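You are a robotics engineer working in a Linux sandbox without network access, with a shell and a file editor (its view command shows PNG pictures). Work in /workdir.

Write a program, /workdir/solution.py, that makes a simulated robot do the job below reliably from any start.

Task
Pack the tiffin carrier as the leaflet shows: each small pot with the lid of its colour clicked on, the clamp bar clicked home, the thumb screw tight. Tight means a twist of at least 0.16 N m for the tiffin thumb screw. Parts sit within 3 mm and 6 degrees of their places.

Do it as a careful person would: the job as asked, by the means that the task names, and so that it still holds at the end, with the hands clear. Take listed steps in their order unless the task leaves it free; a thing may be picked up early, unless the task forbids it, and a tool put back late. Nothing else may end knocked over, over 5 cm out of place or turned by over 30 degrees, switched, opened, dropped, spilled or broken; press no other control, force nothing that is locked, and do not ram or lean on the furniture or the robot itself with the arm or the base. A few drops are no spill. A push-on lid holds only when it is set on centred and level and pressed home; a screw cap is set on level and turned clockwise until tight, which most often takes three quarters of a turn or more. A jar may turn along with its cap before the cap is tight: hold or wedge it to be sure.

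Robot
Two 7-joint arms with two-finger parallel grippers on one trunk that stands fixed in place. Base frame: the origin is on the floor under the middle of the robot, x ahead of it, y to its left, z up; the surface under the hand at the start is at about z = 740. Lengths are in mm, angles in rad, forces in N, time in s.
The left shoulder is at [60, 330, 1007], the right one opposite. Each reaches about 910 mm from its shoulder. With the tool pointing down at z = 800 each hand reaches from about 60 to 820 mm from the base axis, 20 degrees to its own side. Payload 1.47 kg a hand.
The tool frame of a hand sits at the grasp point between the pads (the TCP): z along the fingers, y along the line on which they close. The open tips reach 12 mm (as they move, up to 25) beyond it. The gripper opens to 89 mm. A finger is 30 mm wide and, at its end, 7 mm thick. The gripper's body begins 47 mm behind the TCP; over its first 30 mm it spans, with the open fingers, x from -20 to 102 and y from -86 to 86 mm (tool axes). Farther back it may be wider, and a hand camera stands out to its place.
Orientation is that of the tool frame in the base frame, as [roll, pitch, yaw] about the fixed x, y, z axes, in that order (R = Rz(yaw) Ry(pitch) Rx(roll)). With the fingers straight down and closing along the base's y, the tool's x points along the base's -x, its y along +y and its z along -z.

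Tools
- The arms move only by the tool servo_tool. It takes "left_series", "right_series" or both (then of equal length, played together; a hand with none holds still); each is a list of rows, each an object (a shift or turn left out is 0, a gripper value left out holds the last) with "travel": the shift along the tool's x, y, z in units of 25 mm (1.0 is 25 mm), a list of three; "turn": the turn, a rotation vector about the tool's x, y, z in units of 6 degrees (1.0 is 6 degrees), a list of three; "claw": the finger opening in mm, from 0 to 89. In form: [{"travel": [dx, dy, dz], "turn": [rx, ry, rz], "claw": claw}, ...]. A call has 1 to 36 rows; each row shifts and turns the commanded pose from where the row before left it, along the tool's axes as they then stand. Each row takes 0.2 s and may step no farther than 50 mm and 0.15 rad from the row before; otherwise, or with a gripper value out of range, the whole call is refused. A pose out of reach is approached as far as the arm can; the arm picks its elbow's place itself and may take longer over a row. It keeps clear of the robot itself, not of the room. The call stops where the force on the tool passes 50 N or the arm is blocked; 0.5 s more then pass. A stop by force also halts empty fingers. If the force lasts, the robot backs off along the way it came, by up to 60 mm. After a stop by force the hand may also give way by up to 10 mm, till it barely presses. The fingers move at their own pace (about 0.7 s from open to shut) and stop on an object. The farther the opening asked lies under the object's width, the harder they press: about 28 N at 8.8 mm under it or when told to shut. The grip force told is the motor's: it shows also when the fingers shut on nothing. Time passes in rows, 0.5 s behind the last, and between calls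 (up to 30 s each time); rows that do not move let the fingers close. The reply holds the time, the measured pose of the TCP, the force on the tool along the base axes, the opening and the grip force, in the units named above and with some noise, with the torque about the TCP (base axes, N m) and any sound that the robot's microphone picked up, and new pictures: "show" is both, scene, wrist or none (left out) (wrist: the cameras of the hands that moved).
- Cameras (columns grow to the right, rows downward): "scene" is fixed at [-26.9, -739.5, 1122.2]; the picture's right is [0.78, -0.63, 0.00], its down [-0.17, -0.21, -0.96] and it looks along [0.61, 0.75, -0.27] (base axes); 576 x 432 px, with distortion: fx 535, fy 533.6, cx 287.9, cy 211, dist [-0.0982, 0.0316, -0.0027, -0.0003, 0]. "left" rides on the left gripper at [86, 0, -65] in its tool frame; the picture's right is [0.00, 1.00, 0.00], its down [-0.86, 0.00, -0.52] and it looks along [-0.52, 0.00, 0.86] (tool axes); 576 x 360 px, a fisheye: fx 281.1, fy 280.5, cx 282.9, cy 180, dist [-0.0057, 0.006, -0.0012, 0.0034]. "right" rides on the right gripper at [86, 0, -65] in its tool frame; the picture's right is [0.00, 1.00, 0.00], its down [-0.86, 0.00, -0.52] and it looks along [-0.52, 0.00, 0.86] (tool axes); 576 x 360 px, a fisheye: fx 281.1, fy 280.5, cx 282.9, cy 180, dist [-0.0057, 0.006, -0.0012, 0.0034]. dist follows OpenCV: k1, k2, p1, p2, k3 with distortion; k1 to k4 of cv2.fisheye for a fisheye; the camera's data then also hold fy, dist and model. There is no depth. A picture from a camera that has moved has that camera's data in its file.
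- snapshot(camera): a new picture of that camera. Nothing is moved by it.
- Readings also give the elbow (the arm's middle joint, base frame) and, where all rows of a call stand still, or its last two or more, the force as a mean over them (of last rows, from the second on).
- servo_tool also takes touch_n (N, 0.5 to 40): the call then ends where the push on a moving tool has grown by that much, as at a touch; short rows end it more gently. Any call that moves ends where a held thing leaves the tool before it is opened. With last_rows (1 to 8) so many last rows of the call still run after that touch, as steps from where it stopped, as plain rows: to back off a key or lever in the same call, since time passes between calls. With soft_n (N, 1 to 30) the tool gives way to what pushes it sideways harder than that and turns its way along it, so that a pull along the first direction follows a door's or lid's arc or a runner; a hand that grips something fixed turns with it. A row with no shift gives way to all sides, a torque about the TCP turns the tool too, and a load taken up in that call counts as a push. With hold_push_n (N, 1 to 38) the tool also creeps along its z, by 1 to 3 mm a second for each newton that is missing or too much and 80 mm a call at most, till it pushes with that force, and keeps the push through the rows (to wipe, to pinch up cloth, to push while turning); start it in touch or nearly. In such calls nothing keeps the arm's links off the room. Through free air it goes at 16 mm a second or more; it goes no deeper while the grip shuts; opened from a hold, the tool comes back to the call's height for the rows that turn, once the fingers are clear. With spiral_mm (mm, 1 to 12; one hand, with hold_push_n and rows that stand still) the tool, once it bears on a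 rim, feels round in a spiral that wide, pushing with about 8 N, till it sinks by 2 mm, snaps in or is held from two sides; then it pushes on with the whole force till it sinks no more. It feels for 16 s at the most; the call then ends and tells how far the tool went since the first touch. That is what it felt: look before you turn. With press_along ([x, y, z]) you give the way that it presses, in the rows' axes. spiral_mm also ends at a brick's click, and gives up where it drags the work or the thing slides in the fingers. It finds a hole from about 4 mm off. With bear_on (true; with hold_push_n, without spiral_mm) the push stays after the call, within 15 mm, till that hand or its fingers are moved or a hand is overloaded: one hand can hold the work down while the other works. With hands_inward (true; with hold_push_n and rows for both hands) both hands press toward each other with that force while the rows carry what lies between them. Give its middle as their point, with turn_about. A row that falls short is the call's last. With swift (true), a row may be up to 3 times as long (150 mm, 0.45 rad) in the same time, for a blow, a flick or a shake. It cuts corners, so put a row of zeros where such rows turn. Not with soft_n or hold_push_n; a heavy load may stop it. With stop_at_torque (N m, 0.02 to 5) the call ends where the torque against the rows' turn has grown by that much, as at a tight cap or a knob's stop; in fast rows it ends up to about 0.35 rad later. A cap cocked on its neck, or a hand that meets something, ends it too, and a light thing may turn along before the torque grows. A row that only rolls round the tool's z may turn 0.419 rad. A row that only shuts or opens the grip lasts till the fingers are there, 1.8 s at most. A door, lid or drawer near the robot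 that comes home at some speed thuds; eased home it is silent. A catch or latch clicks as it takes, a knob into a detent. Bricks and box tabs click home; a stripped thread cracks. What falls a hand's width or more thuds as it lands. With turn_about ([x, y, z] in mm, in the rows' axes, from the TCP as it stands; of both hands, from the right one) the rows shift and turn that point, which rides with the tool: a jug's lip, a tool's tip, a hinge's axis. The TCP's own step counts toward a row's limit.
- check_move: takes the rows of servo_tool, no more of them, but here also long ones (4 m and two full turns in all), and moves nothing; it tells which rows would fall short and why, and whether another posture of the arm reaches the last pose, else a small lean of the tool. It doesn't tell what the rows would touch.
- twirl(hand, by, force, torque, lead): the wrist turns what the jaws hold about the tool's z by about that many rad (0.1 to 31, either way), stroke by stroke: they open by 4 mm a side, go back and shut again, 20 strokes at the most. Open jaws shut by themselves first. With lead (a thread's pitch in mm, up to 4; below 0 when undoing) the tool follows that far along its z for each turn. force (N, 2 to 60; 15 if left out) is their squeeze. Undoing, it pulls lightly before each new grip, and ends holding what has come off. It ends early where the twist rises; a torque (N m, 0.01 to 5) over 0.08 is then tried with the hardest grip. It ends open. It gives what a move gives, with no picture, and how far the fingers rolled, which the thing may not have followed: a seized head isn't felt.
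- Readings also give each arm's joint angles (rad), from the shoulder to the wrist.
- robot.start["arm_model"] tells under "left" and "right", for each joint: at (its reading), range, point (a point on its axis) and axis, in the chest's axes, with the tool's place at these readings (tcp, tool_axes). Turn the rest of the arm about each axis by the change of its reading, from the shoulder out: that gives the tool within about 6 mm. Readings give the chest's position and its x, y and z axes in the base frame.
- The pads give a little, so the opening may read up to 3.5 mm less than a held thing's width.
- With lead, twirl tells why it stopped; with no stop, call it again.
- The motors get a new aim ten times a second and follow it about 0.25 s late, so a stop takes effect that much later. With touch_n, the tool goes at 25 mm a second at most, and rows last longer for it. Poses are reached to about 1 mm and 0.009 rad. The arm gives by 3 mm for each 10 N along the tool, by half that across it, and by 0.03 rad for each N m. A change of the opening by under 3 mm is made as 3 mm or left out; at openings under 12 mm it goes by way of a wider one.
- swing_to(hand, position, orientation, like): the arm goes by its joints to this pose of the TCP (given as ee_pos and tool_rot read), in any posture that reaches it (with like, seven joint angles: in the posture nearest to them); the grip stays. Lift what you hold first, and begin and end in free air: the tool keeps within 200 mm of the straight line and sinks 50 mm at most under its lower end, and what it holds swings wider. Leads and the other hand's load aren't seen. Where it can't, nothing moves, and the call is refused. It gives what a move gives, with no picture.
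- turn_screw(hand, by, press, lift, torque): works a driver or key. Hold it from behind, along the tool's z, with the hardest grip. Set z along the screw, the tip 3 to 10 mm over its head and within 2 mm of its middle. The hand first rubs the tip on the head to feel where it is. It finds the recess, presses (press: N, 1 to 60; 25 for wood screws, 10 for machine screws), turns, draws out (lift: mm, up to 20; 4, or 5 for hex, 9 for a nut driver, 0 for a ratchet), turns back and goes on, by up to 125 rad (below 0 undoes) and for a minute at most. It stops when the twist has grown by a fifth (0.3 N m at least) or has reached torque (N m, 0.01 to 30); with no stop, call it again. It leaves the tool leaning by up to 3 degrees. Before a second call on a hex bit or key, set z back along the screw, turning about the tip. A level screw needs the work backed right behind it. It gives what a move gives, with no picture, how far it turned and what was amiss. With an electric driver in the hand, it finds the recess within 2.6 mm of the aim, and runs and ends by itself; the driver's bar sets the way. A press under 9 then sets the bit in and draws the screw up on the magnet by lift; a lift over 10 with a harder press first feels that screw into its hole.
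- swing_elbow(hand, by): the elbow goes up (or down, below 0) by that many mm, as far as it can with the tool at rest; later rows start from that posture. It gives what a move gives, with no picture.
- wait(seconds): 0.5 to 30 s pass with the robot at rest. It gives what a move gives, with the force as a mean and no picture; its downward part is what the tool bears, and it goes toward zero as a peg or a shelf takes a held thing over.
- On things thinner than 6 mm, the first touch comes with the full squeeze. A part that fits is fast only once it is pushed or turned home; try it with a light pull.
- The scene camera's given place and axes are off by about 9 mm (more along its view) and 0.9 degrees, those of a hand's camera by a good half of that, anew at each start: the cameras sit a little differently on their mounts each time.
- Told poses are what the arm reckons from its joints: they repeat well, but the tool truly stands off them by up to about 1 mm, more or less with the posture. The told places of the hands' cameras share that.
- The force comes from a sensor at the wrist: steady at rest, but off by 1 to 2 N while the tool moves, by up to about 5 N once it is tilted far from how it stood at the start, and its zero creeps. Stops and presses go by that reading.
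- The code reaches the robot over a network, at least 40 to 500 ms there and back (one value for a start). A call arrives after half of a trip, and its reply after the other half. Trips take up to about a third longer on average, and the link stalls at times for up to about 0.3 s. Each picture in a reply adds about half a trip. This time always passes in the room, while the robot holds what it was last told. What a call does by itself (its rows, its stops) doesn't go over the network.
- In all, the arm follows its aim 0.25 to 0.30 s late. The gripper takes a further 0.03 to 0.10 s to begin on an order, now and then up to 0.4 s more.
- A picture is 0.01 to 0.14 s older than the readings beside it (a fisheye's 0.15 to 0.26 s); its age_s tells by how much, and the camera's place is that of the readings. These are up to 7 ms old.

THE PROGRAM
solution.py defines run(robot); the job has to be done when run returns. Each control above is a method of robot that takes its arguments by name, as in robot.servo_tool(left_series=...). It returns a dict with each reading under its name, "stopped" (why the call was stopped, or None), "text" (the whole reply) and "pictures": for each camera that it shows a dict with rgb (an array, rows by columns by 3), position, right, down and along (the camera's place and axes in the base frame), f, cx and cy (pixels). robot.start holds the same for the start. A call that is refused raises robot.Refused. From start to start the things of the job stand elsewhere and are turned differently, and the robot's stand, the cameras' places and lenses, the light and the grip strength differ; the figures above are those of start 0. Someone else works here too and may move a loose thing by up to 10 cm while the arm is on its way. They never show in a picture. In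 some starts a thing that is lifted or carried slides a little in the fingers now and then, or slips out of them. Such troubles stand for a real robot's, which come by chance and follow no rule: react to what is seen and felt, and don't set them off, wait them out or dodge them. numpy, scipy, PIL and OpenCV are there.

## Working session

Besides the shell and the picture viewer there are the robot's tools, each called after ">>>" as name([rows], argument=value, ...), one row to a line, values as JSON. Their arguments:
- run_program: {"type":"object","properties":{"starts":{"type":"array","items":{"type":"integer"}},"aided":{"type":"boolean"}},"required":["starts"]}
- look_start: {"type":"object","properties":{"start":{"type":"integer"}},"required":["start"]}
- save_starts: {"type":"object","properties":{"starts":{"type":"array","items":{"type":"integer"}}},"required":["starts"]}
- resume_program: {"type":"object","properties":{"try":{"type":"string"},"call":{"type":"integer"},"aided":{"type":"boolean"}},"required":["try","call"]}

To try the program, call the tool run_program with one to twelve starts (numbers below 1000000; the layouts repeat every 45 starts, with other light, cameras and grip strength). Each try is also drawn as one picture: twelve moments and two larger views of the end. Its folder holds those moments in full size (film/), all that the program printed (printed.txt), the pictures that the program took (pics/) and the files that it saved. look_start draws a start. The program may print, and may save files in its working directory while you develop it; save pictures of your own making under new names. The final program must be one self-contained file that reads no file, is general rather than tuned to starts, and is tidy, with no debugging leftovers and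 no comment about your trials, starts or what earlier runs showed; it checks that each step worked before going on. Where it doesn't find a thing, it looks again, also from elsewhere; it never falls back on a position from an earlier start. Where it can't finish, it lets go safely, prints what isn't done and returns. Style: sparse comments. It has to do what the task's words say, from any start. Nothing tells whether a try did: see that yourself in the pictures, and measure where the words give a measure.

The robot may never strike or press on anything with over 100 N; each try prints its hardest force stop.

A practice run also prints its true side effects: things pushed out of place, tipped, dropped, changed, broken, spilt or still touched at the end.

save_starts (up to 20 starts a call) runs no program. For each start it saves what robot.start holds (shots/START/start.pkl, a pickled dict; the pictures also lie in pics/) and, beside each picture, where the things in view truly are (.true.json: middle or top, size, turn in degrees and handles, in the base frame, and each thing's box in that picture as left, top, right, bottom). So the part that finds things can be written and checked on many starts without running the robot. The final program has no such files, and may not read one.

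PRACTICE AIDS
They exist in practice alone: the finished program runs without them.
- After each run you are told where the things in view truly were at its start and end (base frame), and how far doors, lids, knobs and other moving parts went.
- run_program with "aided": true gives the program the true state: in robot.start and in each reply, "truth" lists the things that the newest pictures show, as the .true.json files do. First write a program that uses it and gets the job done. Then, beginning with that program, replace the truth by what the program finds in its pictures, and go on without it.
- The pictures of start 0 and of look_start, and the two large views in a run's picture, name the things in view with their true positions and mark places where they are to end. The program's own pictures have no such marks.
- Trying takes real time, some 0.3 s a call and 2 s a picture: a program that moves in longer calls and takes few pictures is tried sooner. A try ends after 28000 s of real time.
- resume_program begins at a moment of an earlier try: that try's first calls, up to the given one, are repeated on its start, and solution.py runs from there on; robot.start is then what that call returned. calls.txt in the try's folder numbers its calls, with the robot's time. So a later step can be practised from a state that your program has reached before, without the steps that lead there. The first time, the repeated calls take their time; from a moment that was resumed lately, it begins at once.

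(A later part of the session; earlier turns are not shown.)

```bash
cd /workdir && cat src/m_job.py
```

```text
# ---------------------------------------------------------------- the job

Step = namedtuple('Step', 'words work args vital', defaults=((), True))
SEAT, SIDES = (-7, 0.7), (0, np.pi)
NUDGES = 1.3 * np.array([(0, 0, 0), (0, 0, 0), (1, 0, 0), (-1, 0, 0), (0, 1, 0), (0, -1, 0),
                         (1, 1, 0), (-1, -1, 0), (1, -1, 0), (-1, 1, 0), (2, 0, 0), (-2, 0, 0)])


class Hold:
    """A thing's pose in the hand. A round thing's y axis is taken along the line on which the fingers close."""

    def __init__(self, arm, thing):
        self.arm, self.thing, self.width = arm, thing, arm.width
        self.take(thing.p, thing.R)
        grip = self.p - self.R[:, 2] * self.p[2] / self.R[2, 2]
        if isinstance(thing, Tin):
            self.p = self.p - grip + [0, np.sign(grip[1]) * TIN_WALL, 0]
        else:
            self.p[1] -= self.p[1] + self.R[1, 2] * thing.height / 2 if thing.lying else grip[1]

    def take(self, p, R):
        if self.thing.round:
            by_ends = abs(self.arm.R[:, 1] @ R[:, 2]) > 0.9
            x = unit(np.cross(self.arm.R[:, 0 if by_ends else 1], R[:, 2]))
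            R = np.c_[x, np.cross(R[:, 2], x), R[:, 2]]
        self.p, self.R = self.arm.R.T @ (p - self.arm.p), self.arm.R.T @ R

    @property
    def pose(self):
        return self.arm.p + self.arm.R @ self.p, self.arm.R @ self.R

    @property
    def gripped(self):
        return self.arm.squeezing and self.arm.width > self.width - 1.5

    @property
    def slipping(self):
        """Whether a tin hangs askew, or has slid so far that only its rim is left between the fingers."""
        left = tip_depth(self.width) + TIN_HEIGHT - self.p[2]
        return isinstance(self.thing, Tin) and (left < 8 or norm(self.R[:2, 2]) > 0.09)

    def hand(self, p, R):
        """The hand's pose that puts the thing at this pose."""
        return p - R @ self.R.T @ self.p, R @ self.R.T

    def let_go(self):
        self.thing.p, self.thing.R = self.last_pose = self.pose

    def regrips(self):
        """Grasps for taking the thing the same way again: where it was let go, and where it is now."""
        thing, (p, R) = self.thing, self.last_pose
        poses = (p, R), (thing.p, spin(bearing((R if thing.round else thing.R)[:, 0])))
        return [Grasp(*self.hand(*pose), thing.opening, thing.width) for pose in poses]

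    def outline(self):
        """Points on the thing and the hand, in the tool frame."""
        return np.vstack([self.p + self.thing.hull() @ self.R.T, hand_points(round(self.width))])

    def height_over(self, level, R):
        """How high the hand has to be for the thing and the fingers to clear a level."""
        return max(level - (self.outline() @ R[2]).min(), CRUISE - 5)

    def measure(self, view):
        """Finds the thing in the hand: about as it was gripped, or else wherever it has slid to."""
        thing, (p, R) = self.thing, self.pose
        pivot = (self.arm.p + self.arm.R[:, 2] * 17 - p) @ R[:, 2]
        axes = np.eye(3) if isinstance(thing, Screw) else view.R
        shape = tin_rim if isinstance(thing, Tin) else thing.shape
        fits = [Fit([view], shape, p, R, thing.slid, reaches, axes, pivot)
                for reaches in ((8, 4, 2.5, 2), (22, 12, 6, 3, 2))]
        # Small parts are too light to tilt readily.
        fit = max(fits, key=lambda fit: fit.score - 0.5 * thing.small * norm(fit.R[:, 2] - R[:, 2]))
        if not self.gripped or fit.score < 0.3:
            raise Trouble(f'the {thing.name} is not seen in the hand')
        if isinstance(thing, Tin):
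            fit = surest(Fit([view], tin_close_up, fit.p, fit.R @ spin(yaw), thing.gripped, (4, 2.5, 2), axes, pivot)
                         for yaw in rad(np.arange(-6, 7, 2)))
        else:
            kept = Fit([view], shape, p, R, thing.gripped, (5, 2.5, 2), axes)
            # One picture tells little about a shift along the line of sight.
            shift, tilt = fit.p - p, norm(fit.R[:, 2] - R[:, 2]) * thing.radius
            close = norm(np.cross(shift, unit(p - view.eye))) < 1.6 and norm(shift) < 6 and tilt < 1.5
            if norm(kept.p - p) < 1.6 and (close or kept.score > 0.8 * fit.score):
                fit = kept
        self.take(fit.p, fit.R)

    def mask(self, view):
        p, R = self.pose
        return view.without(p + self.thing.hull() @ R.T)


class Job:
    def __init__(self, robot):
        state = dict(robot.start)
        self.arms = self.left, self.right = Arm(robot, 'left', state), Arm(robot, 'right', state)
        self.scene, self.refused = Scene(), robot.Refused
        self.arm = self.hold = self.last = None

    def park(self):
        if self.arm:
            self.arm.retire()
        self.arm = None

    def use(self, arm):
        if self.arm is not arm:
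            self.park()
        self.arm = arm
        return arm

    def serves(self, arm):
        return arm.spare(at(self.scene.frame.p, 950)) > 20

    def arm_for(self, p):
        """The arm on that side of the carrier, unless only the other one reaches both this place and the carrier."""
        arms = self.arms if p[1] > self.scene.frame.p[1] + 60 else self.arms[::-1]
        return max(arms, key=lambda arm: (min(arm.spare(p), 15), self.serves(arm)))

    def view_from(self, arm, p, yaw):
        self.use(arm)
        if p[2] >= CRUISE or norm((arm.p - p)[:2]) > 20:
            arm.travel(at(p, max(p[2], CRUISE)), down(yaw), claw=89)
        if p[2] < CRUISE:
            arm.move(arm.within(p), down(yaw))
        return self.scene.unpacked(arm.look()) if self.scene.packed else arm.look()

    # finding things

    def survey(self):
        scene, views = self.scene, []
        for arm in self.arms:
            arm.retire()
        for dx in (0, 80, -80):
            for arm, stations in ((self.left, [(450, 200, 270), (540, 280, 180), (450, 300, 90)]),
                                  (self.right, [(450, -100, 90), (520, -180, 180), (430, -180, 270)])):
                views += [self.view_from(arm, np.array([x + dx, y, 1060.0]), rad(yaw)) for x, y, yaw in stations]
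            if scene.find_frame(views):
                break
        else:
            raise Trouble('the frame is not found')
        over_frame = [(0, 0, CRUISE, 270), (0, 0, CRUISE, 90)]
        for arm, stations in ((self.right, [(-110, -390, CRUISE, 270), (-70, -390, CRUISE, 180)]
                               + [(-60, -250, 880, yaw) for yaw in (90, 180, 270)] + over_frame),
                              (self.left, [(-50, 290, 900, yaw) for yaw in (90, 180, 270)] + over_frame)):
            views += [self.view_from(arm, at(scene.frame.p, z) + [dx, dy, 0], rad(yaw)) for dx, dy, z, yaw in stations]
            calibrate(arm, views, [scene.frame], True)
        scene.measure_board(views)
        missing = scene.search(scene.loose, views, scene.board.p, (260, 580))
        flat = [thing for thing in scene.loose
                if thing not in missing and thing.p[2] == BOARD and scene.inside(thing.p) > 5]
        for arm in (self.right, self.left):
            calibrate(arm, views, [scene.frame] + flat, False)
        scene.measure_frame(views[-2:])
        for thing in missing:
            self.hunt(thing)

    def hunt(self, thing):
        """Looks for a thing around where it was last, then all over the table, then on top of the carrier."""
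        scene, views, last = self.scene, [], thing.p
        if last is not None:
            arm = self.arm_for(last)
            for yaw in (180, 180 + 70 * arm.sign, 180 - 70 * arm.sign):
                spot = at(last, CRUISE + 20) + 10 * heading(rad(yaw))
                views.append(self.view_from(arm, spot, bearing(spot - arm.shoulder) + rad(yaw)))
                if not scene.search([thing], views, last, 170):
                    return
        for dy in (-420, -250, -80, 110, 260, 390):
            arm = self.left if dy > 0 else self.right
            for dx, yaw in ((-90, 180), (40, 180), (-60, 90 * -arm.sign)):
                views.append(self.view_from(arm, at(scene.board.p, CRUISE + 10) + [dx + 50, dy, 0], rad(yaw)))
            if not scene.search([thing], views, scene.board.p + [0, dy, 0], 330, 0.45):
                return
        if not self.look_on_top(thing):
            raise Trouble(f'the {thing.name} is not found')

    def look_on_top(self, thing):
        scene = self.scene
        if thing.small and scene.tins[-1] in scene.packed:
            self.use(self.arm_for(scene.frame.p)).travel(at(scene.frame.p, CRUISE), down(np.pi))
            return scene.find_on_top(thing, [self.look_in(yaw, CRUISE) for yaw in rad([120, 180, 240])])
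        return False

    # taking and setting down

    def choose_grasp(self, arm, thing, failed):
        """The best grasp, and how much room the hand has there."""
        blocks = self.scene.blocks([thing])

        def room(grasp):
            return self.scene.clearance(grasp.p + hand_points(grasp.opening) @ grasp.R.T, blocks)

        def merit(grasp):
            roll = abs(arm.roll(grasp.p, grasp.R))
            if roll > 2.45:
                return -np.inf
            free = room(grasp)
            tried = sum(angle_between(other.R, grasp.R) < 0.35 and other.width == grasp.width for other in failed)
            return (min(free, 12) + 5 * min(free - 5, 0) + 12 * grasp.direct - grasp.cost - 15 * tried
                    + 2 * min(arm.spare(grasp.p, grasp.R), 0) - arm.cramped(grasp.p, grasp.R)
                    - 1.5 * roll - 1.5 * angle_between(arm.R, grasp.R))

        cramped = self.scene.carries(thing) and isinstance(thing, (Cup, Laddoo))
        best = max(thing.picks() if cramped else thing.grasps(), key=merit)
        return best, room(best)

    def approach(self, arm, thing, views, failed, sure):
        """Comes down over a thing in stages, looking at each; gives the grasp, or None if it must begin anew."""
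        scene = self.scene
        grasp, _ = self.choose_grasp(arm, thing, failed)
        arm.travel(at(grasp.p, CRUISE), down(yaw_of(grasp.R)), claw=grasp.opening)
        for stage, height in enumerate((95, 38, None)):
            view = scene.unpacked(arm.look())
            if stage == 0:
                scene.review(view, thing)
            if facing([view], thing.p, thing.radius):
                if scene.still_there(thing, view, stage == 0):
                    views.append(view)
                    scene.refine(thing, views)
                elif not sure:
                    views.clear()
                    if scene.search([thing], [view], thing.p, 130, 0.45, 3):
                        self.hunt(thing)
                    return None
            last, (grasp, room) = grasp, self.choose_grasp(arm, thing, failed)
            strayed = norm(grasp.p - last.p) > 20 or angle_between(grasp.R, last.R) > 0.4
            if strayed or not height and grasp.width != last.width:
                return None
            if height:
                guard = {'touch_n': 8} if room < 3 else {}
                if arm.go(arm.within(grasp.p + UP * height), grasp.R, claw=grasp.opening, **guard)['stopped']:
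                    failed.append(grasp)
                    return None
        return grasp

    def close_on(self, arm, thing, grasp, back=UP):
        """The last of the way to a grasp, and grips; tells whether the thing is in this hand."""
        if not (arm.feel(grasp.p + back * 24, grasp.R, 5, 8) or arm.feel(grasp.p, grasp.R, 3, 5)):
            arm.settle(grasp.p, grasp.R)
        if norm(arm.p - grasp.p) < 2.5:
            arm.grip(thing.squeeze - thing.width + grasp.width)
            if arm.squeezing and abs(arm.width - grasp.width) < 2.5:
                self.arm, self.hold = arm, Hold(arm, thing)
                return True
            arm.grip(grasp.opening)
        return False

    def lift(self):
        """Up and, as far as there is room, in from the board's edge."""
        arm, thing, scene = self.arm, self.hold.thing, self.scene
        points, blocks = arm.p + self.hold.outline() @ arm.R.T, scene.blocks([thing])
        shares = () if isinstance(thing, (Bar, Screw)) else (1, 0.6, 0.3)
        for way in (UP * 55 + share * scene.inward(thing.p, thing.radius + 40) for share in shares):
            room = min(scene.clearance(points + way * s, blocks) for s in np.linspace(0.1, 1, 10))
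            if room > 6 and arm.spare(arm.p + way) > 0:
                return arm.move(arm.p + way, step=12)
        arm.move(arm.p + UP * 25, step=8)

    def take(self, thing):
        """Grips a thing and lifts it; tells whether it can go to its place as it is held."""
        views, failed, sure = [], [], False
        for _ in range(10):
            if thing.p is None:
                self.hunt(thing)
            if self.scene.carries(thing):
                return self.take_out(thing)
            arm, before = self.use(self.arm_for(thing.p)), thing.p
            grasp = self.approach(arm, thing, views, failed, sure)
            sure = not grasp and norm(thing.p - before) < 5
            if grasp:
                if self.close_on(arm, thing, grasp):
                    self.lift()
                    return grasp.direct and self.serves(arm)
                views.clear()
                failed.append(grasp)
        raise Trouble(f'the {thing.name} could not be gripped')

    def take_out(self, thing):
        """The same from the carrier: the way it was put in, or else wherever there is room."""
        known, failed = self.last.regrips() if self.last and self.last.thing is thing and not thing.toppled else [], []
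        for afresh in (isinstance(thing, Tin), False, False, True):
            if known and not afresh:
                grasp = known.pop(0)
            else:
                self.look_on_top(thing)
                grasp, _ = self.choose_grasp(self.arm, thing, failed)
            self.arm.travel(at(grasp.p, CRUISE), grasp.R, claw=grasp.opening)
            if self.close_on(self.arm, thing, grasp):
                self.arm.move(self.arm.p + UP * 25, step=4)
                return grasp.direct
            failed.append(grasp)
        if thing.small:
            self.scene.lose(thing)
        raise Trouble(f'the {thing.name} could not be taken out again')

    def turn_over(self):
        """Passes a thing that is upside down to the other hand; both are level and face each other."""
        hold, giver = self.hold, self.arm
        thing, taker = hold.thing, self.right if giver is self.left else self.left
        giver.travel(MEETING, down(giver.sign * np.pi / 2))
        giver.move(MEETING, giver.level(0))
        hold.measure(giver.look())
        hold.let_go()
        grasp = thing.second_grasp(taker.level(np.pi / 2 * thing.round))
        back = -grasp.R[:, 2]
        try:
            taker.travel(grasp.p + back * 160, grasp.R, claw=grasp.opening)
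            taker.move(grasp.p + back * 45, grasp.R, step=20)
            if self.close_on(taker, thing, grasp, back):
                giver.grip(hold.width + 14)
        finally:
            idle = giver if self.arm is taker else taker
< truncated lines 313-383 >
... spot of the board, so that it can be taken afresh."""
        hold, arm, barred = self.hold, self.arm, []
        while len(barred) < 4:
            p, R = self.free_pose(barred)
            hand, axes = hold.hand(p, R)
            self.carry(p, R)
            if norm((arm.p - hand)[:2]) < 50:
                arm.move(hand + UP * 70, axes)
                self.lower(p, R, [(10, 3), SEAT], 3, 6)
            if norm(arm.p - hand) < 25:
                self.release(hold.width + 12)
                z, R = (BOARD, align(R[:, 2], UP) @ R) if R[2, 2] > 0.5 else (p[2], R)
                hold.thing.p, hold.thing.R = at(hold.thing.p, z), R
                return arm.move(arm.p + UP * 45, step=10)
            barred.append(p)
        raise Trouble(f'the {hold.thing.name} could not be set down')

    def put(self, place, legs, force=2.0, slack=2.5):
        """Brings what the hand holds to its place in the carrier, looking at both before it goes down."""
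        hold, arm = self.hold, self.arm
        for tried, nudge in enumerate(NUDGES):
            self.carry(*place())
            view = arm.look()
            hold.measure(view)
            if hold.slipping or not self.scene.follow_carrier([hold.mask(view)]):
                break
            (p, R), arm.snapped = place(), False
            if self.lower(p + R @ nudge, R, legs, force, slack + tried / 8):
                return
        self.set_aside()
        views = self.look_round()
        self.scene.follow_carrier(views)
        self.scene.measure_frame(views)
        raise Trouble(f'the {hold.thing.name} does not go into its place')

    def pack(self, thing, put, check):
        """Puts a thing in and checks it; one that sits badly is taken out and put in anew."""
        if not self.scene.carries(thing) or thing.toppled:
            self.fetch(thing)
            put(self.hold, self.arm)
        if not check():
            self.fetch(thing)
            put(self.hold, self.arm)
            if not check():
                raise Trouble(f'the {thing.name} does not sit in its place')
        self.scene.pack(thing)

    def look_in(self, yaw=np.pi, height=995):
        """A view into the top of the carrier, which is measured again."""
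        arm = self.arm
        arm.rise(height, 12)
        arm.move(arm.within(at(self.scene.frame.p + 40 * heading(yaw), height)), down(yaw), claw=70)
        return arm.look()

    def look_round(self):
        return [self.look_in(np.pi + rad(angle) * self.arm.sign, CRUISE) for angle in (-60, 0)]

    def find_inside(self, thing, shape, z, height=995):
        """Measures a thing that lies level at this height in the carrier, from other sides too if need be."""
        R = spin(bearing(thing.R[:, 0]))
        for yaw in rad([180, 130, 230]):
            view = self.look_in(yaw, height)
            self.scene.follow_carrier([view])
            for shifts in ([0], [10 * heading(way) for way in YAWS[::6]]):
                fit = surest(Fit([view], shape, at(thing.p, z) + shift, R, thing.free, reaches)
                             for shift in shifts for reaches in ((6, 3, 2), (16, 8, 4, 2)))
                if fit.score > 0.4:
                    return thing.take(fit)
        self.scene.lose(thing)
        raise Trouble(f'the {thing.name} is not seen in the carrier')

    def touch(self, p, R, opening=0):
        """Sets the finger tips on a point from above; gives the height at which they met it."""
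        arm, depth = self.arm, tip_depth(opening)
        arm.rise(p[2] + depth + 10, 8)
        arm.grip(opening)
        arm.move(p + UP * (depth + 9), R, step=25)
        arm.feel(p + UP * (depth - 6), R, 1, 2)
        return arm.p[2] - depth

    def click(self, p, R):
        """Presses on a point harder and harder till a snap is heard, unless what lies there is too high."""
        arm = self.arm
        if self.touch(p, R) < p[2] + 4.5:
            arm.press(38)
        arm.move(arm.p + UP * 15, step=5)
        return arm.snapped

    # the leaflet's steps

    def nested(self, thing, level, free):
        """Whether a tin or the lid lies level and all the way down in the one below."""
        scene, frame, views = self.scene, self.scene.frame, self.look_round()
        flat, fit = scene.find_in_frame(thing, views, level, free)
        low = fit.p[2] + TIN_RADIUS * norm(fit.R[:2, 2]) < level + 2.6
        scene.measure_frame(views, 0 if low and norm((flat.p - frame.p)[:2]) < 5 else 32)
        thing.take(flat if low else fit)
        return low and norm((flat.p - frame.p)[:2]) < 5 and (thing.round or abs(flat.R[:, 0] @ frame.R[:, 1]) < 0.1)

    def stack(self, tin):
        scene, frame = self.scene, self.scene.frame
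        level = BOARD + BASE_HEIGHT if scene.top is frame else scene.top.p[2] + TIN_PITCH

        def put(hold, arm):
            def effort(R):
                hand, axes = hold.hand(at(frame.p, OVERHEAD), frame.R @ R)
                return max(abs(arm.roll(hand, axes)), 2.2) * 1000 - arm.spare(hand)

            half_turn = min((np.eye(3), spin(np.pi)), key=effort)
            legs = [(964 - level, 3), (952 - level, 1), (9, 3), SEAT]
            self.put(lambda: (at((frame.p + scene.top.p) / 2, level), frame.R @ half_turn), legs, 3, 2)
            self.release(tin.opening)

        self.pack(tin, put, lambda: self.nested(tin, level, 'xyzabc'))

    def outward(self, angle):
        """From the divided tin's middle to a compartment; angle 0 is the one nearest to the robot."""
        way = self.scene.tins[-1].R[:, 1]
        return spin(angle) @ (-np.sign(way[0]) * way)

    def compartment(self, angle, radius=COMPARTMENT):
        return self.scene.tins[-1].p + UP * TIN_FLOOR + radius * self.outward(angle)

    def in_compartment(self, thing, shape, angle):
        """Whether a thing is in its place; one that lies where the fingers find no room is drawn back."""
        for _ in range(5):
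            self.find_inside(thing, shape, self.compartment(angle)[2])
            off = self.compartment(angle) - thing.p
            if not 4.2 < norm(off) < 16:
                break
            self.draw(thing, off)
        thing.leeway = min(thing.leeway + 0.15, 2.8)
        return norm(off) < thing.leeway

    def set_pot(self, pot, angle):
        pot.offset = -6 * np.cos(angle)

        def put(hold, arm):
            self.put(lambda: (self.compartment(angle), spin(bearing(self.outward(0)))), [(47, 3), (4, 2), SEAT])
            self.release(pot.opening)

        self.pack(pot, put, lambda: self.in_compartment(pot, pot_rim, angle))

    def close_pot(self, cap, pot, angle):
        cap.offset, seat = -5 * np.cos(angle), pot.p[2] + CAP_SEAT

        def put(hold, arm):
            self.put(lambda: (at(pot.p, seat), spin(bearing(self.outward(0)))), [(31, 3), (11, 2), SEAT])
            self.release(cap.opening)

        def check():
            self.find_inside(cap, cap_top, seat)
            return norm((cap.p - pot.p)[:2]) < 5 and self.click(cap.p + UP * cap.height, down(bearing(self.outward(0))))

        self.pack(cap, put, check)

    def draw(self, thing, shift):
        """Draws a thing along the divided tin's floor with the finger tips on its top; on a rim they are spread."""
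        top, R = thing.p + UP * thing.height, down(bearing(self.outward(0)))
        if isinstance(thing, Pot):
            self.touch(top + 3 * unit(shift), R, 12)
        else:
            self.touch(top, R)
        self.arm.move(self.arm.p + thing.lag * shift + 0.8 * unit(shift), step=0.6, hold_push_n=2)
        self.arm.move(self.arm.p + UP * 15, step=5)

    def centre_pots(self):
        for cap, angle in zip(self.scene.caps, SIDES):
            for leeway in (1.1, 1.3, 1.6, 2.0, 2.4):
                self.find_inside(cap, cap_top, self.compartment(angle)[2] + CAP_SEAT)
                off = at(self.compartment(angle) - cap.p, 0)
                if norm(off) < leeway:
                    break
                self.draw(cap, off)
            else:
                raise Trouble(f'the pot with the {cap.name} does not stay in its place')

    def set_laddoo(self, laddoo, angle):
        """The fingers only fit in at one place between the pots' lids and the wall, and stay clear of the dividers."""
        def way():
            yaws = bearing(self.outward(angle)) + np.array([0, np.pi])
            return spin(min(yaws, key=lambda yaw: abs(self.arm.roll(self.compartment(angle), down(yaw)))))

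        def beyond(R):
            """How much farther out than the fingers' middle it would lie."""
            return (R @ self.hold.R.T @ self.hold.p) @ self.outward(angle)

        def put(hold, arm):
            if not -2 < beyond(way()) < 1.2:
                self.set_aside()
                self.fetch(laddoo)
            R, legs = way(), [(50, 3), (8, 2), (1.5, 0.7)]
            self.put(lambda: (self.compartment(angle, np.clip(COMPARTMENT, 33.2 + beyond(R), 34 + beyond(R))), R),
                     legs, 2, 5)
            self.release(laddoo.opening)

        self.pack(laddoo, put, lambda: self.in_compartment(laddoo, laddoo_shape, angle))

    def set_lid(self, lid):
        frame, tin = self.scene.frame, self.scene.tins[-1]
        level = tin.p[2] + TIN_PITCH

        def put(hold, arm):
            legs = [(46, 3), (33, 1), (9, 3), SEAT]
            self.put(lambda: (at((frame.p + 2 * tin.p) / 3, level), spin(np.pi)), legs, 2, 2.8)
            arm.press(6)
            self.release(lid.opening)

        self.pack(lid, put, lambda: self.nested(lid, level, 'xyzab'))

    def clamp(self, bar):
        frame = self.scene.frame

        def put(hold, arm):
            half_turn = min((np.eye(3), spin(np.pi)), key=lambda R: abs(arm.roll(*hold.hand(frame.p, frame.R @ R))))
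            self.put(lambda: (frame.p + UP * (BAR_SEAT + 1), frame.R @ half_turn), [(14, 3), (5, 1), SEAT], 3)
            self.release(bar.opening)

        def check():
            self.find_inside(bar, bar_shape, BOARD + BAR_SEAT, 1035)
            yaws = bearing(bar.R[:, 0]) + np.array([0, np.pi])
            R = down(min(yaws, key=lambda yaw: abs(self.arm.roll(bar.p, down(yaw)))))
            return norm((bar.p - frame.p)[:2]) < 5 and self.click(bar.p + UP * bar.height, R)

        self.pack(bar, put, check)

    def screw_in_bar(self, screw, z):
        arm, bar = self.arm, self.scene.bar
        for yaw in rad([180, 150, 210]):
            arm.travel(at(bar.p, 1050), down(bearing(bar.p - arm.shoulder) + yaw), claw=50)
            view = arm.look()
            self.scene.follow_carrier([view])
            fit = Fit([view], screw_head, at(bar.p, z))
            if fit.score > 0.4 and norm((fit.p - bar.p)[:2]) < 4:
                screw.take(fit)
                return True
        return False

    def start_screw(self, screw):
        """With a level hand: first the tip on the bar beside the hole, which tells its height, then into the hole."""
        bar = self.scene.bar

        def put(hold, arm):
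            R = spin(bearing(bar.p - arm.shoulder) - rad(60) * arm.sign + np.pi)
            beside = 28 * bar.R[:, 0] * np.sign(bar.R[1, 0]) * arm.sign + UP * SCREW_ON_BAR
            self.put(lambda: (bar.p + beside, R), [(14, 3), SEAT], 3, 14)
            arm.feel(arm.p - UP * 14, arm.R, 0.7, 3)
            p, axes = hold.pose
            hold.take(at(p, bar.p[2] + SCREW_ON_BAR), axes)
            self.put(lambda: (bar.p + UP * SCREW_LOOSE, R), [(16, 3), SEAT], 3, 3.5)
            self.release(45)
            arm.move(arm.p + UP * 50, step=15)
            arm.retire()

        def check():
            if not self.screw_in_bar(screw, bar.p[2] + SCREW_LOOSE):
                self.scene.lose(screw)
                raise Trouble(f'the {screw.name} is not seen in the bar')
            return True

        self.pack(screw, put, check)

    def tighten(self, screw):
        arm, lowest = self.arm, self.scene.bar.p[2] + SCREW_TIGHT
        if not self.screw_in_bar(screw, screw.p[2]):
            raise Trouble(f'the {screw.name} is not seen in the bar')
        R = down(yaw_of(arm.R))
        arm.settle(screw.p + UP * 36, R)
        arm.feel(screw.p + UP * 18, R, 3, 4)
        for calls in range(1, 5):
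            stopped = arm.call('twirl', hand=arm.side, by=18, force=10, torque=0.06, lead=1.25)['stopped']
            arm.move(at(screw.p, max(screw.p[2] - 3.5 * calls, lowest) + 18), R)
            if stopped:
                break
        tight = 'twist' in (stopped or '') and arm.twist(0.22)
        screw.p = at(screw.p, self.touch(at(screw.p, lowest + 11), R) - 7)
        arm.rise(1040, 10)
        if not tight or screw.p[2] > lowest + 3:
            raise Trouble(f'the {screw.name} is not tight')

    def steps(self):
        scene = self.scene
        return [Step('the frame found', self.survey),
                *(Step(f'the {tin.name} in the frame', self.stack, (tin,)) for tin in scene.tins),
                *(Step(f'the {pot.name} in its compartment', self.set_pot, (pot, side))
                  for pot, side in zip(scene.pots, SIDES)),
                *(Step(f'the {cap.name} clicked on', self.close_pot, (cap, pot, side))
                  for cap, pot, side in zip(scene.caps, scene.pots, SIDES)),
                Step('the closed pots centred', self.centre_pots, vital=False),
                *(Step(f'the {laddoo.name} in its place', self.set_laddoo, (laddoo, side + np.pi / 2), vital=False)
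                  for laddoo, side in zip(scene.laddoos, SIDES)),
                Step('the pots still in their places', self.centre_pots, vital=False),
                Step('the lid on', self.set_lid, (scene.lid,)),
                Step('the clamp bar clicked home', self.clamp, (scene.bar,)),
                Step('the thumb screw in the bar', self.start_screw, (scene.screw,)),
                Step('the thumb screw tight', self.tighten, (scene.screw,))]

    def free_hand(self):
        """Sets down what the hand still holds; what it has lost will be looked for below it."""
        hold, arm = self.hold, self.arm
        if hold and hold.gripped:
            self.set_aside()
        elif hold:
            self.last, self.hold = hold, None
            hold.let_go()
            hold.thing.p = at(hold.thing.p, BOARD)
            if self.scene.carries(hold.thing):
                self.look_on_top(hold.thing)
        if arm:
            arm.rise(CRUISE, 12)

    def attempt(self, work, args=()):
        for _ in range(8):
            try:
                self.free_hand()
                work(*args)
                return True
            except (Trouble, self.refused) as trouble:
                print('Trouble:', trouble)
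        return False


def run(robot):
    job, undone = Job(robot), []
    for step in job.steps():
        if any(failed.vital for failed in undone) or not job.attempt(step.work, step.args):
            undone.append(step)
    job.attempt(job.park)
    if undone:
        print('Not done:', '; '.join(step.words for step in undone))
```

```bash
cd /workdir && cat src/h_scene.py; sed -n 305,390p src/m_job.py
```

```text
# ---------------------------------------------------------------- the scene

MOUNT_SPREAD = np.array([0.01, 0.01, 0.01, 5, 5, 5, 0.01])


def facing(views, p, radius, least=0.3):
    """The views that best show what lies around a place."""
    ring = p + arc(radius, 10, 'step', spacing=radius / 3)[0][None]
    weights = np.array([view.read(view.clear, ring)[1].mean() for view in views])
    return [views[k] for k in np.argsort(-weights)[:8] if weights[k] > least]


def sighting(view, thing, p, R):
    """A fit in one view alone that bears with a camera not yet calibrated."""
    points = ground(at(p, BOARD), thing.radius + 34)
    cue = thing.cue([view], points) * (norm(points - at(p, BOARD), axis=-1) < 30)
    return thing.fit([view], points[np.unravel_index(cue.argmax(), cue.shape)], R, 'xy', (6, 3, 2))


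def calibrate(arm, views, things, rough):
    """Adjusts the camera's mount till all its views agree on where the things are."""
    views = [view for view in views if view.arm is arm]
    for first in (rough, False, False):
        seen = []
        for thing in things:
            p, R = thing.p, thing.R
            fits = [sighting(view, thing, p, R) if first else thing.fit([view], p, R, 'xy', (4, 2))
                    for view in facing(views, p, thing.radius)]
            marks = [mark for fit in fits for mark in fit.marks
                     if fit.score > 0.45 and fit.count > 30 and (first or norm(fit.p - p) < 6)]
            if len(marks) > 1:
                seen.append((thing, marks))
        if not seen:
            return

        def misfit(x):
            arm.mount, errors = x[:7] * MOUNT_SPREAD, []
            for (thing, marks), (dx, dy, yaw, growth) in zip(seen, x[7:].reshape(-1, 4)):
                axes = spin(yaw / 100) @ thing.R * (1 + growth / 100 * (1 - UP))
                errors.append(residuals(marks, axes, thing.p + [dx, dy, 0]))
            return np.concatenate(errors)

        x = np.r_[arm.mount / MOUNT_SPREAD, np.zeros(4 * len(seen))]
        for scale in (4, 1.5) if first else (0.7,):
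            x = adjust(misfit, x, scale, np.r_[np.ones(7), np.tile([1e-3, 1e-3, 0.1, 1], len(seen))])
        arm.mount = x[:7] * MOUNT_SPREAD
        for (thing, _), (dx, dy, yaw, _) in zip(seen, x[7:].reshape(-1, 4)):
            thing.p, thing.R = thing.p + [dx, dy, 0], spin(yaw / 100) @ thing.R


@lru_cache
def hand_points(opening):
    """Points on the hand's outline in the tool frame."""
    half, tip = opening / 2, tip_depth(opening)
    link = np.interp(opening, [0, 26, 45, 89], [56, 63, 72, 87])
    boxes = [(-15, 15, half, half + 7, tip - 40, tip), (-4, 4, half, half + 12, tip - 40, tip - 8),
             (-10, 10, half, half + 32, tip - 52, tip - 38), (-8, 8, 0, link, -68, -42), (-25, 25, 0, 52, -80, -47),
             (-36, 36, 0, 52, -140, -80), (-56, -35, 0, 17, -120, -80), (30, 110, 0, 17, -100, -62),
             (-38, 38, 0, 38, -190, -140), (-45, 45, 0, 45, -290, -220)]
    points = []
    for k, box in enumerate(boxes):
        axes = [np.linspace(a, b, int((b - a) / (8 if k < 2 else 18)) + 2) for a, b in np.reshape(box, (3, 2))]
        points.append(np.stack(np.meshgrid(*axes), -1).reshape(-1, 3))
    return np.vstack(points + [part * [1, -1, 1] for part in points])


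class Scene:
    def __init__(self):
        self.frame, self.board = Frame('frame'), None
        self.tins = [Tin('rice tin', 27), Tin('dal tin', 21, 'yellow'), Tin('egg curry tin', 23, 'red'),
                     Tin('divided tin', 19)]
        self.pots = [Pot('pickle pot', 'red'), Pot('chutney pot', 'green')]
        self.caps = [Cap('pickle pot lid', 'red'), Cap('chutney pot lid', 'green')]
        self.laddoos = [Laddoo('first laddoo', 'orange'), Laddoo('second laddoo', 'orange')]
        self.lid, self.bar, self.screw = Lid('lid'), Bar('clamp bar'), Screw('thumb screw', 'yellow')
        self.loose = self.tins + self.pots + self.caps + self.laddoos + [self.lid, self.bar, self.screw]
        self.packed = []

    @property
    def top(self):
        """The uppermost round part of the carrier."""
        return ([self.frame] + [thing for thing in self.packed if isinstance(thing, (Tin, Lid))])[-1]

    @property
    def level(self):
        return self.top.p[2] + (TIN_HEIGHT if isinstance(self.top, Tin) else 7)

    def pack(self, thing):
        if thing in self.loose:
            self.loose.remove(thing)
            self.packed.append(thing)

    def lose(self, thing):
        if thing in self.loose:
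            thing.p = None

    def carries(self, thing):
        """Whether a thing was last in or over the carrier."""
        return thing.p is not None and norm((thing.p - self.frame.p)[:2]) < 60

    def find_frame(self, views):
        points, best = ground([500, 70, BOARD], (320, 500)), (0.5, None)
        for peak in peaks(self.frame.cue(views, points), points, 80, 12, 0.12):
            for yaw in rad([-90, -102, -78]):
                fits = [sighting(view, self.frame, points[peak], spin(yaw)) for view in facing(views, points[peak], 58)]
                score = sum(fit.score * fit.count for fit in fits) / (sum(fit.count for fit in fits) + 60)
                if score > best[0]:
                    best = score, max(fits, key=lambda fit: fit.score * fit.count)
        if best[1]:
            self.frame.take(best[1])
        return best[1] is not None

    def measure_board(self, views):
        self.board = Fit(views, board_shape, self.frame.p + self.frame.R @ BOARD_MIDDLE, self.frame.R, 'xyc', (8, 4, 2))
        self.screw.holder = self.board.p + self.board.R @ FIXTURES[0][:3]
        wood = self.board.p + ground(np.zeros(3), BOARD_HALF - 20)[::6, ::6] @ self.board.R.T
        for arm in {view.arm for view in views}:
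            tints, weights = zip(*(view.read(view.tint, wood) for view in views if view.arm is arm))
            arm.wood = np.median(np.array(tints)[np.array(weights) > 0.3], 0)

    def inside(self, p):
        """How far within the board's edge a place lies."""
        return (BOARD_HALF - np.abs((p - self.board.p) @ self.board.R)[..., :2]).min(-1)

    def inward(self, p, margin):
        """The shift that brings a place this far within the board's edge."""
        local, limit = ((p - self.board.p) @ self.board.R)[:2], BOARD_HALF - margin
        return self.board.R[:, :2] @ (np.clip(local, -limit, limit) - local)

    def top_blocks(self):
        """The divided tin or the lid in detail, with what it bears."""
        borne = [block for thing in self.packed[self.packed.index(self.top) + 1:] for block in thing.blocks()]
        return borne + (self.top.blocks() if self.top is self.lid else self.top.hollow())

    def blocks(self, but=(), fixtures=True):
        frame = self.frame
        blocks = [(*frame.p[:2], self.level + 20 * (self.top is self.lid), 60)]
        if any(thing.small and self.carries(thing) for thing in but):
            blocks = self.top_blocks()
        for end in (-1, 1):
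            blocks += [(*(frame.p + frame.R @ [end * 63, 0, FRAME_HEIGHT]), 9),
                       (*at(frame.p + frame.R[:, 0] * end * 63, self.level), 15)]
        if fixtures:
            blocks += [(*(self.board.p + self.board.R @ [x, y, z]), radius) for x, y, z, radius in FIXTURES]
        for thing in self.loose:
            if thing.p is not None and thing not in but:
                blocks += thing.blocks()
        return np.array(blocks)

    def clearance(self, points, blocks):
        """How much room these points have. The wall beyond the tins and the leaflet behind the board count too."""
        out = np.hypot(points[:, :1] - blocks[:, 0], points[:, 1:2] - blocks[:, 1]) - blocks[:, 3]
        x, y, z = ((points - self.board.p) @ self.board.R).T
        things = np.maximum(out, points[:, 2:] - blocks[:, 2] + 3)
        board, table = np.maximum(-self.inside(points), z + 7), z + BOARD - TABLE + 7
        leaflet, wall = BOARD_HALF[1] + 42 + 0.55 * z - y, BOARD_HALF[0] + 155 + x
        return min(room.min() for room in (things, board, table, leaflet, wall))

    def unpacked(self, view):
        """The view with the stack masked out."""
        levels = np.linspace(BOARD, self.level, 6)
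        stack = np.vstack([at(self.frame.p, 0) + arc(60, z, 'step', spacing=15)[0] for z in levels])
        return view.without(stack) if self.packed else view

    def rate(self, thing, views, fits):
        for fit in fits:
            fit.score *= thing.likeness(views, fit)
        return fits

    def candidates(self, thing, views, middle, half, count):
        """Fits of a thing around a place, away from the things already known."""
        points = ground(at(middle, BOARD), np.add(half, thing.radius))
        points[self.inside(points) < 0, 2] = TABLE
        cue, fits = thing.cue(views, points) * (np.abs(points - middle)[..., :2] <= half).all(-1), []
        for x, y, _, radius in self.blocks([thing], False):
            cue[np.hypot(points[..., 0] - x, points[..., 1] - y) < radius + (25 if thing.radius > 50 else 4)] = 0
        for peak in peaks(cue, points, min(1.6 * thing.radius, 80), count, 0.15):
            seen = facing(views, points[peak], thing.radius)
            if seen:
                fits += self.rate(thing, seen, thing.guesses(seen, points[peak], float(self.inside(points[peak]))))
        return fits

    def search(self, things, views, middle, half, least=0.38, count=6):
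        """Looks for things afresh; the surest match of each size is settled first. Gives those not found."""
        missing = list(things)
        for kinds in ((Tin, Lid), (Pot, Cap, Laddoo, Screw), Bar):
            offers = [(fit, thing) for thing in things if isinstance(thing, kinds)
                      for fit in self.candidates(thing, views, middle, half, count)]
            for fit, thing in sorted(offers, key=lambda offer: -offer[0].score):
                taken = any(norm((other.p - fit.p)[:2]) < 0.7 * (other.radius + thing.radius)
                            for other in things if isinstance(other, kinds) and other not in missing)
                if thing in missing and fit.score > least and not taken:
                    thing.take(fit)
                    missing.remove(thing)
        return missing

    def still_there(self, thing, view, wary=True):
        fit = thing.fit([view], thing.p, thing.R)
        return fit.score * (thing.likeness([view], fit) if wary else 1) > 0.38 and norm(fit.p - thing.p) < 6

    def refine(self, thing, views):
        inside = float(self.inside(thing.p))
        views = sorted(views, key=lambda view: norm(view.eye - thing.p))[:2 if inside > 15 else 4]
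        poses = [(thing.p, thing.R)] + [thing.overturned(thing.p, thing.R)] * (thing.turnable and not thing.lying)
        fits = [thing.fit(views, *pose, reaches=reaches) for pose in poses for reaches in ((8, 4, 2.5, 2), (3, 2))]
        if inside < 15 or thing.lying or isinstance(thing, Tin):
            fits += thing.guesses(views, at(thing.p, BOARD if inside > 0 else TABLE), inside)
        thing.take(surest(self.rate(thing, views, fits)))

    def review(self, view, but):
        """Follows up the things that are no longer where they were."""
        for thing in self.loose:
            if thing is not but and thing.p is not None and facing([view], thing.p, thing.radius, 0.65):
                if not self.still_there(thing, view):
                    p, R = thing.p, thing.R
                    self.search([thing], [view], p, 120, 0.55, 3)
                    if norm(thing.p - p) < 15:
                        thing.p, thing.R = p, R

    def find_in_frame(self, thing, views, level, free):
        """Fits of a tin or the lid at about this level: as if it lay flat, and as it may lie."""
        points, offers = ground(at(thing.p, level), 130), []
        rims = peaks(edge_maps(views, points, [thing.ring])[0], points, 30, 2, 0.3)
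        for p in [at(thing.p, level)] + [points[peak] for peak in rims]:
            flat, afresh = (thing.fit(views, p, R, reaches=(6, 3, 2))
                            for R in (align(thing.R[:, 2], UP) @ thing.R, None))
            flat = surest([flat, afresh.doubted()])
            fit = thing.fit(views, flat.p, flat.R, free, (3, 2, 2) if flat.score > 0.4 else (16, 8, 4, 2))
            if fit.score > 0.35 and fit.p[2] > level - 8 and norm((fit.p - self.frame.p)[:2]) < 90:
                offers.append((flat, fit))
        if not offers:
            self.lose(thing)
            raise Trouble(f'the {thing.name} is not seen in the frame')
        return max(offers, key=lambda offer: offer[1].score)

    def find_on_top(self, thing, views):
        """Looks for a small part in the divided tin or on the lid: resting on the floor, or leaning anyhow."""
        points, fits = ground(self.top.p + UP * TIN_FLOOR, 44), []
        tilts = [(tilt, yaw) for tilt in rad([45, 90, 135]) for yaw in YAWS[::4] if 'a' in thing.loose]
        for peak in peaks(thing.cue(views, points), points, 20, 3, 0.15):
            for tilt, yaw in [(0, 0)] + [(np.pi, 0)] * thing.turnable + tilts:
                R = spin(yaw) @ turn([0, tilt, 0])
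                height = thing.radius * np.sin(tilt) + thing.height / 2 * abs(np.cos(tilt))
                p = points[peak] + UP * height - R[:, 2] * thing.height / 2
                fits.append(thing.fit(views, p, R, 'xyc', (14, 7, 3, 2)))
                fits += [thing.fit(views, p + UP * z, R, thing.loose, (14, 7, 3, 2)).doubted() for z in (0, 14)]
        blocks = np.array(self.top_blocks())
        for fit in fits:
            overlap = np.mean([view.overlap(thing.colour, thing.shape, fit.p, fit.R) for view in views])
            free = self.clearance((fit.p + fit.R[:, 2] * thing.height / 2)[None], blocks) > 2
            fit.score = free * (overlap + 0.4 * fit.score + 0.1 * thing.likeness(views, fit))
        found = any(fit.score > 0.75 for fit in fits)
        if found:
            thing.take(surest(fits))
        return found

    def follow_carrier(self, views):
        """Measures the carrier's top again; False if it has been moved."""
        top, ring = self.top, [self.top.ring]
        curves, free = (ring + dividers(), 'xyc') if top is self.tins[-1] else (ring, 'xy')
        fit = Fit(views, lambda eye: curves, top.p, top.R, free, (5, 3, 2))
        if fit.count < 45 or fit.score > 0.4 and norm(fit.p - top.p) < 4:
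            if fit.count > 80 and top is not self.frame:
                top.p, top.R = fit.p, fit.R if fit.count > 250 else top.R
            return True
        points = ground(top.p, 170)
        for peak in peaks(edge_maps(views, points, ring)[0], points, 30, 3, 0.25):
            found = Fit(views, lambda eye: ring, points[peak])
            if found.score > max(0.55, fit.score + 0.15):
                shift = found.p - top.p
                self.move_carrier(shift, np.eye(3))
                self.measure_frame(views)
                return norm(shift) < 4
        return True

    def move_carrier(self, shift, R):
        middle = self.frame.p
        for thing in [thing for thing in [self.frame] + self.packed + self.loose if self.carries(thing)]:
            thing.p, thing.R = middle + shift + R @ (thing.p - middle), R @ thing.R

    def measure_frame(self, views, spread=0):
        """Fits the uprights, which may have been turned about the carrier's middle and shifted by the spread."""
        frame, shape = self.frame, frame_shape(self.level - BOARD if self.packed else 0)
        fits = [Fit(views, shape, p, spin(yaw) @ frame.R, 'xyc', (6, 3, 2))
                for p in ground(frame.p, spread)[::4, ::4].reshape(-1, 3) for yaw in rad(np.arange(-88, 92, 4))]
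        moved = [fit.doubted() for fit in fits if angle_between(fit.R, frame.R) > 0.05 or norm(fit.p - frame.p) > 5]
        fits = [fit for fit in fits
                if fit.score > 0.45 and fit.count > 40 and norm((fit.p - self.top.p)[:2]) < 4 + 1.5 * spread]
        if fits:
            fit = surest(fits)
            if fit in moved:
                self.move_carrier(fit.p - frame.p, fit.R @ frame.R.T)
            frame.take(fit)
        back = -grasp.R[:, 2]
        try:
            taker.travel(grasp.p + back * 160, grasp.R, claw=grasp.opening)
            taker.move(grasp.p + back * 45, grasp.R, step=20)
            if self.close_on(taker, thing, grasp, back):
                giver.grip(hold.width + 14)
        finally:
            idle = giver if self.arm is taker else taker
            idle.move(idle.p - idle.R[:, 2] * 120, step=10)
            idle.retire()

    def fetch(self, thing):
        for _ in range(5):
            if self.take(thing):
                if not thing.inverted:
                    return self.hold
                self.turn_over()
            self.set_aside()
        raise Trouble(f'the {thing.name} could not be gripped the right way')

    def carry(self, p, R):
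        """Over everything, to above where the thing has this pose."""
        hold, arm = self.hold, self.arm
        hand, axes = hold.hand(p, R)
        if max(axes[2, 2], arm.R[2, 2]) > -0.8 and angle_between(axes, arm.R) > 0.3:
            arm.rise(1060)
            arm.move(arm.within(at((arm.p + hand) / 2, 1060)), down(yaw_of(axes)), step=30)
            arm.move(arm.within(at(hand, 1060)), axes, step=30)
        else:
            arm.rise(hold.height_over(OVERHEAD, arm.R))
        arm.move(arm.within(at(hand, hold.height_over(OVERHEAD, axes))), axes, step=30)

    def lower(self, p, R, legs, force, slack):
        """Down onto a place in legs (height, step), of which the last may end in a touch; tells if it got there."""
        arm = self.arm
        hand, axes = self.hold.hand(p, R)
        for height, step in legs[:-1]:
            if arm.feel(hand + UP * height, axes, step, force + step / 2) and arm.p[2] > hand[2] + height + 1:
                return False
        for extra in (0, 2):
            arm.feel(hand + UP * legs[-1][0], axes, legs[-1][1], force + extra)
            if arm.p[2] < hand[2] + slack:
                return arm.p[2] > hand[2] - 4.5
        return False

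    def release(self, opening):
        self.last, self.hold = self.hold, None
        self.last.let_go()
        self.arm.grip(opening)

    def free_pose(self, barred):
        """A pose on the board for what the hand holds, with room around it and within easy reach."""
        hold, arm, scene = self.hold, self.arm, self.scene
        thing, blocks = hold.thing, scene.blocks([hold.thing])
        taker = max((arm, *self.arms), key=self.serves)
        spots = (scene.board.p + ground(np.zeros(3), BOARD_HALF - 45)[::8, ::8] @ scene.board.R.T).reshape(-1, 3)
        room = (norm(spots[:, None, :2] - blocks[:, :2], axis=2) - blocks[:, 3]).min(1) - thing.radius
        apart = norm(spots - scene.frame.p, axis=1) - thing.radius
        reach = [min(arm.spare(at(spot, CRUISE)), taker.spare(at(spot, CRUISE)), 0) for spot in spots]
        merit = np.minimum(room, 45) + np.minimum(apart, 150) / 2 - norm(spots - hold.pose[0], axis=1) / 30 + reach
        merit -= np.maximum(-arm.sign * spots[:, 1] - 150, 0) / 2
        for spot in barred:
            merit[norm(spots - spot, axis=1) < 100] -= 100

        def offer(best, rest, yaw):
            height, tilt, cost = rest
            p, R = spots[best] + UP * height, spin(yaw) @ tilt
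            hand, axes = hold.hand(p, R)
            room = scene.clearance(hand + hand_points(round(hold.width) + 12) @ axes.T, blocks)
            roll, next_roll = (abs(each.roll(hand, axes)) for each in (arm, self.arm_for(p)))
            return (merit[best] - cost + min(room, 10) + 5 * min(room - 4, 0) - arm.cramped(hand, axes)
                    + min(arm.spare(at(hand, CRUISE), axes), 0) / 4 - 30 * max(roll - 2.3, 0)
                    - 3 * abs(next_roll - np.pi / 2) - 20 * axes[2, 2]), p, R

        choices = product(peaks(merit - merit.min() + 1, spots, 25, 8, 1), thing.rests(), YAWS[::3])
        return max((offer(*choice) for choice in choices), key=lambda offer: offer[0])[1:]

    def set_aside(self):
        """Sets what the hand holds on a free spot of the board, so that it can be taken afresh."""
        hold, arm, barred = self.hold, self.arm, []
        while len(barred) < 4:
            p, R = self.free_pose(barred)
            hand, axes = hold.hand(p, R)
            self.carry(p, R)
            if norm((arm.p - hand)[:2]) < 50:
                arm.move(hand + UP * 70, axes)
```

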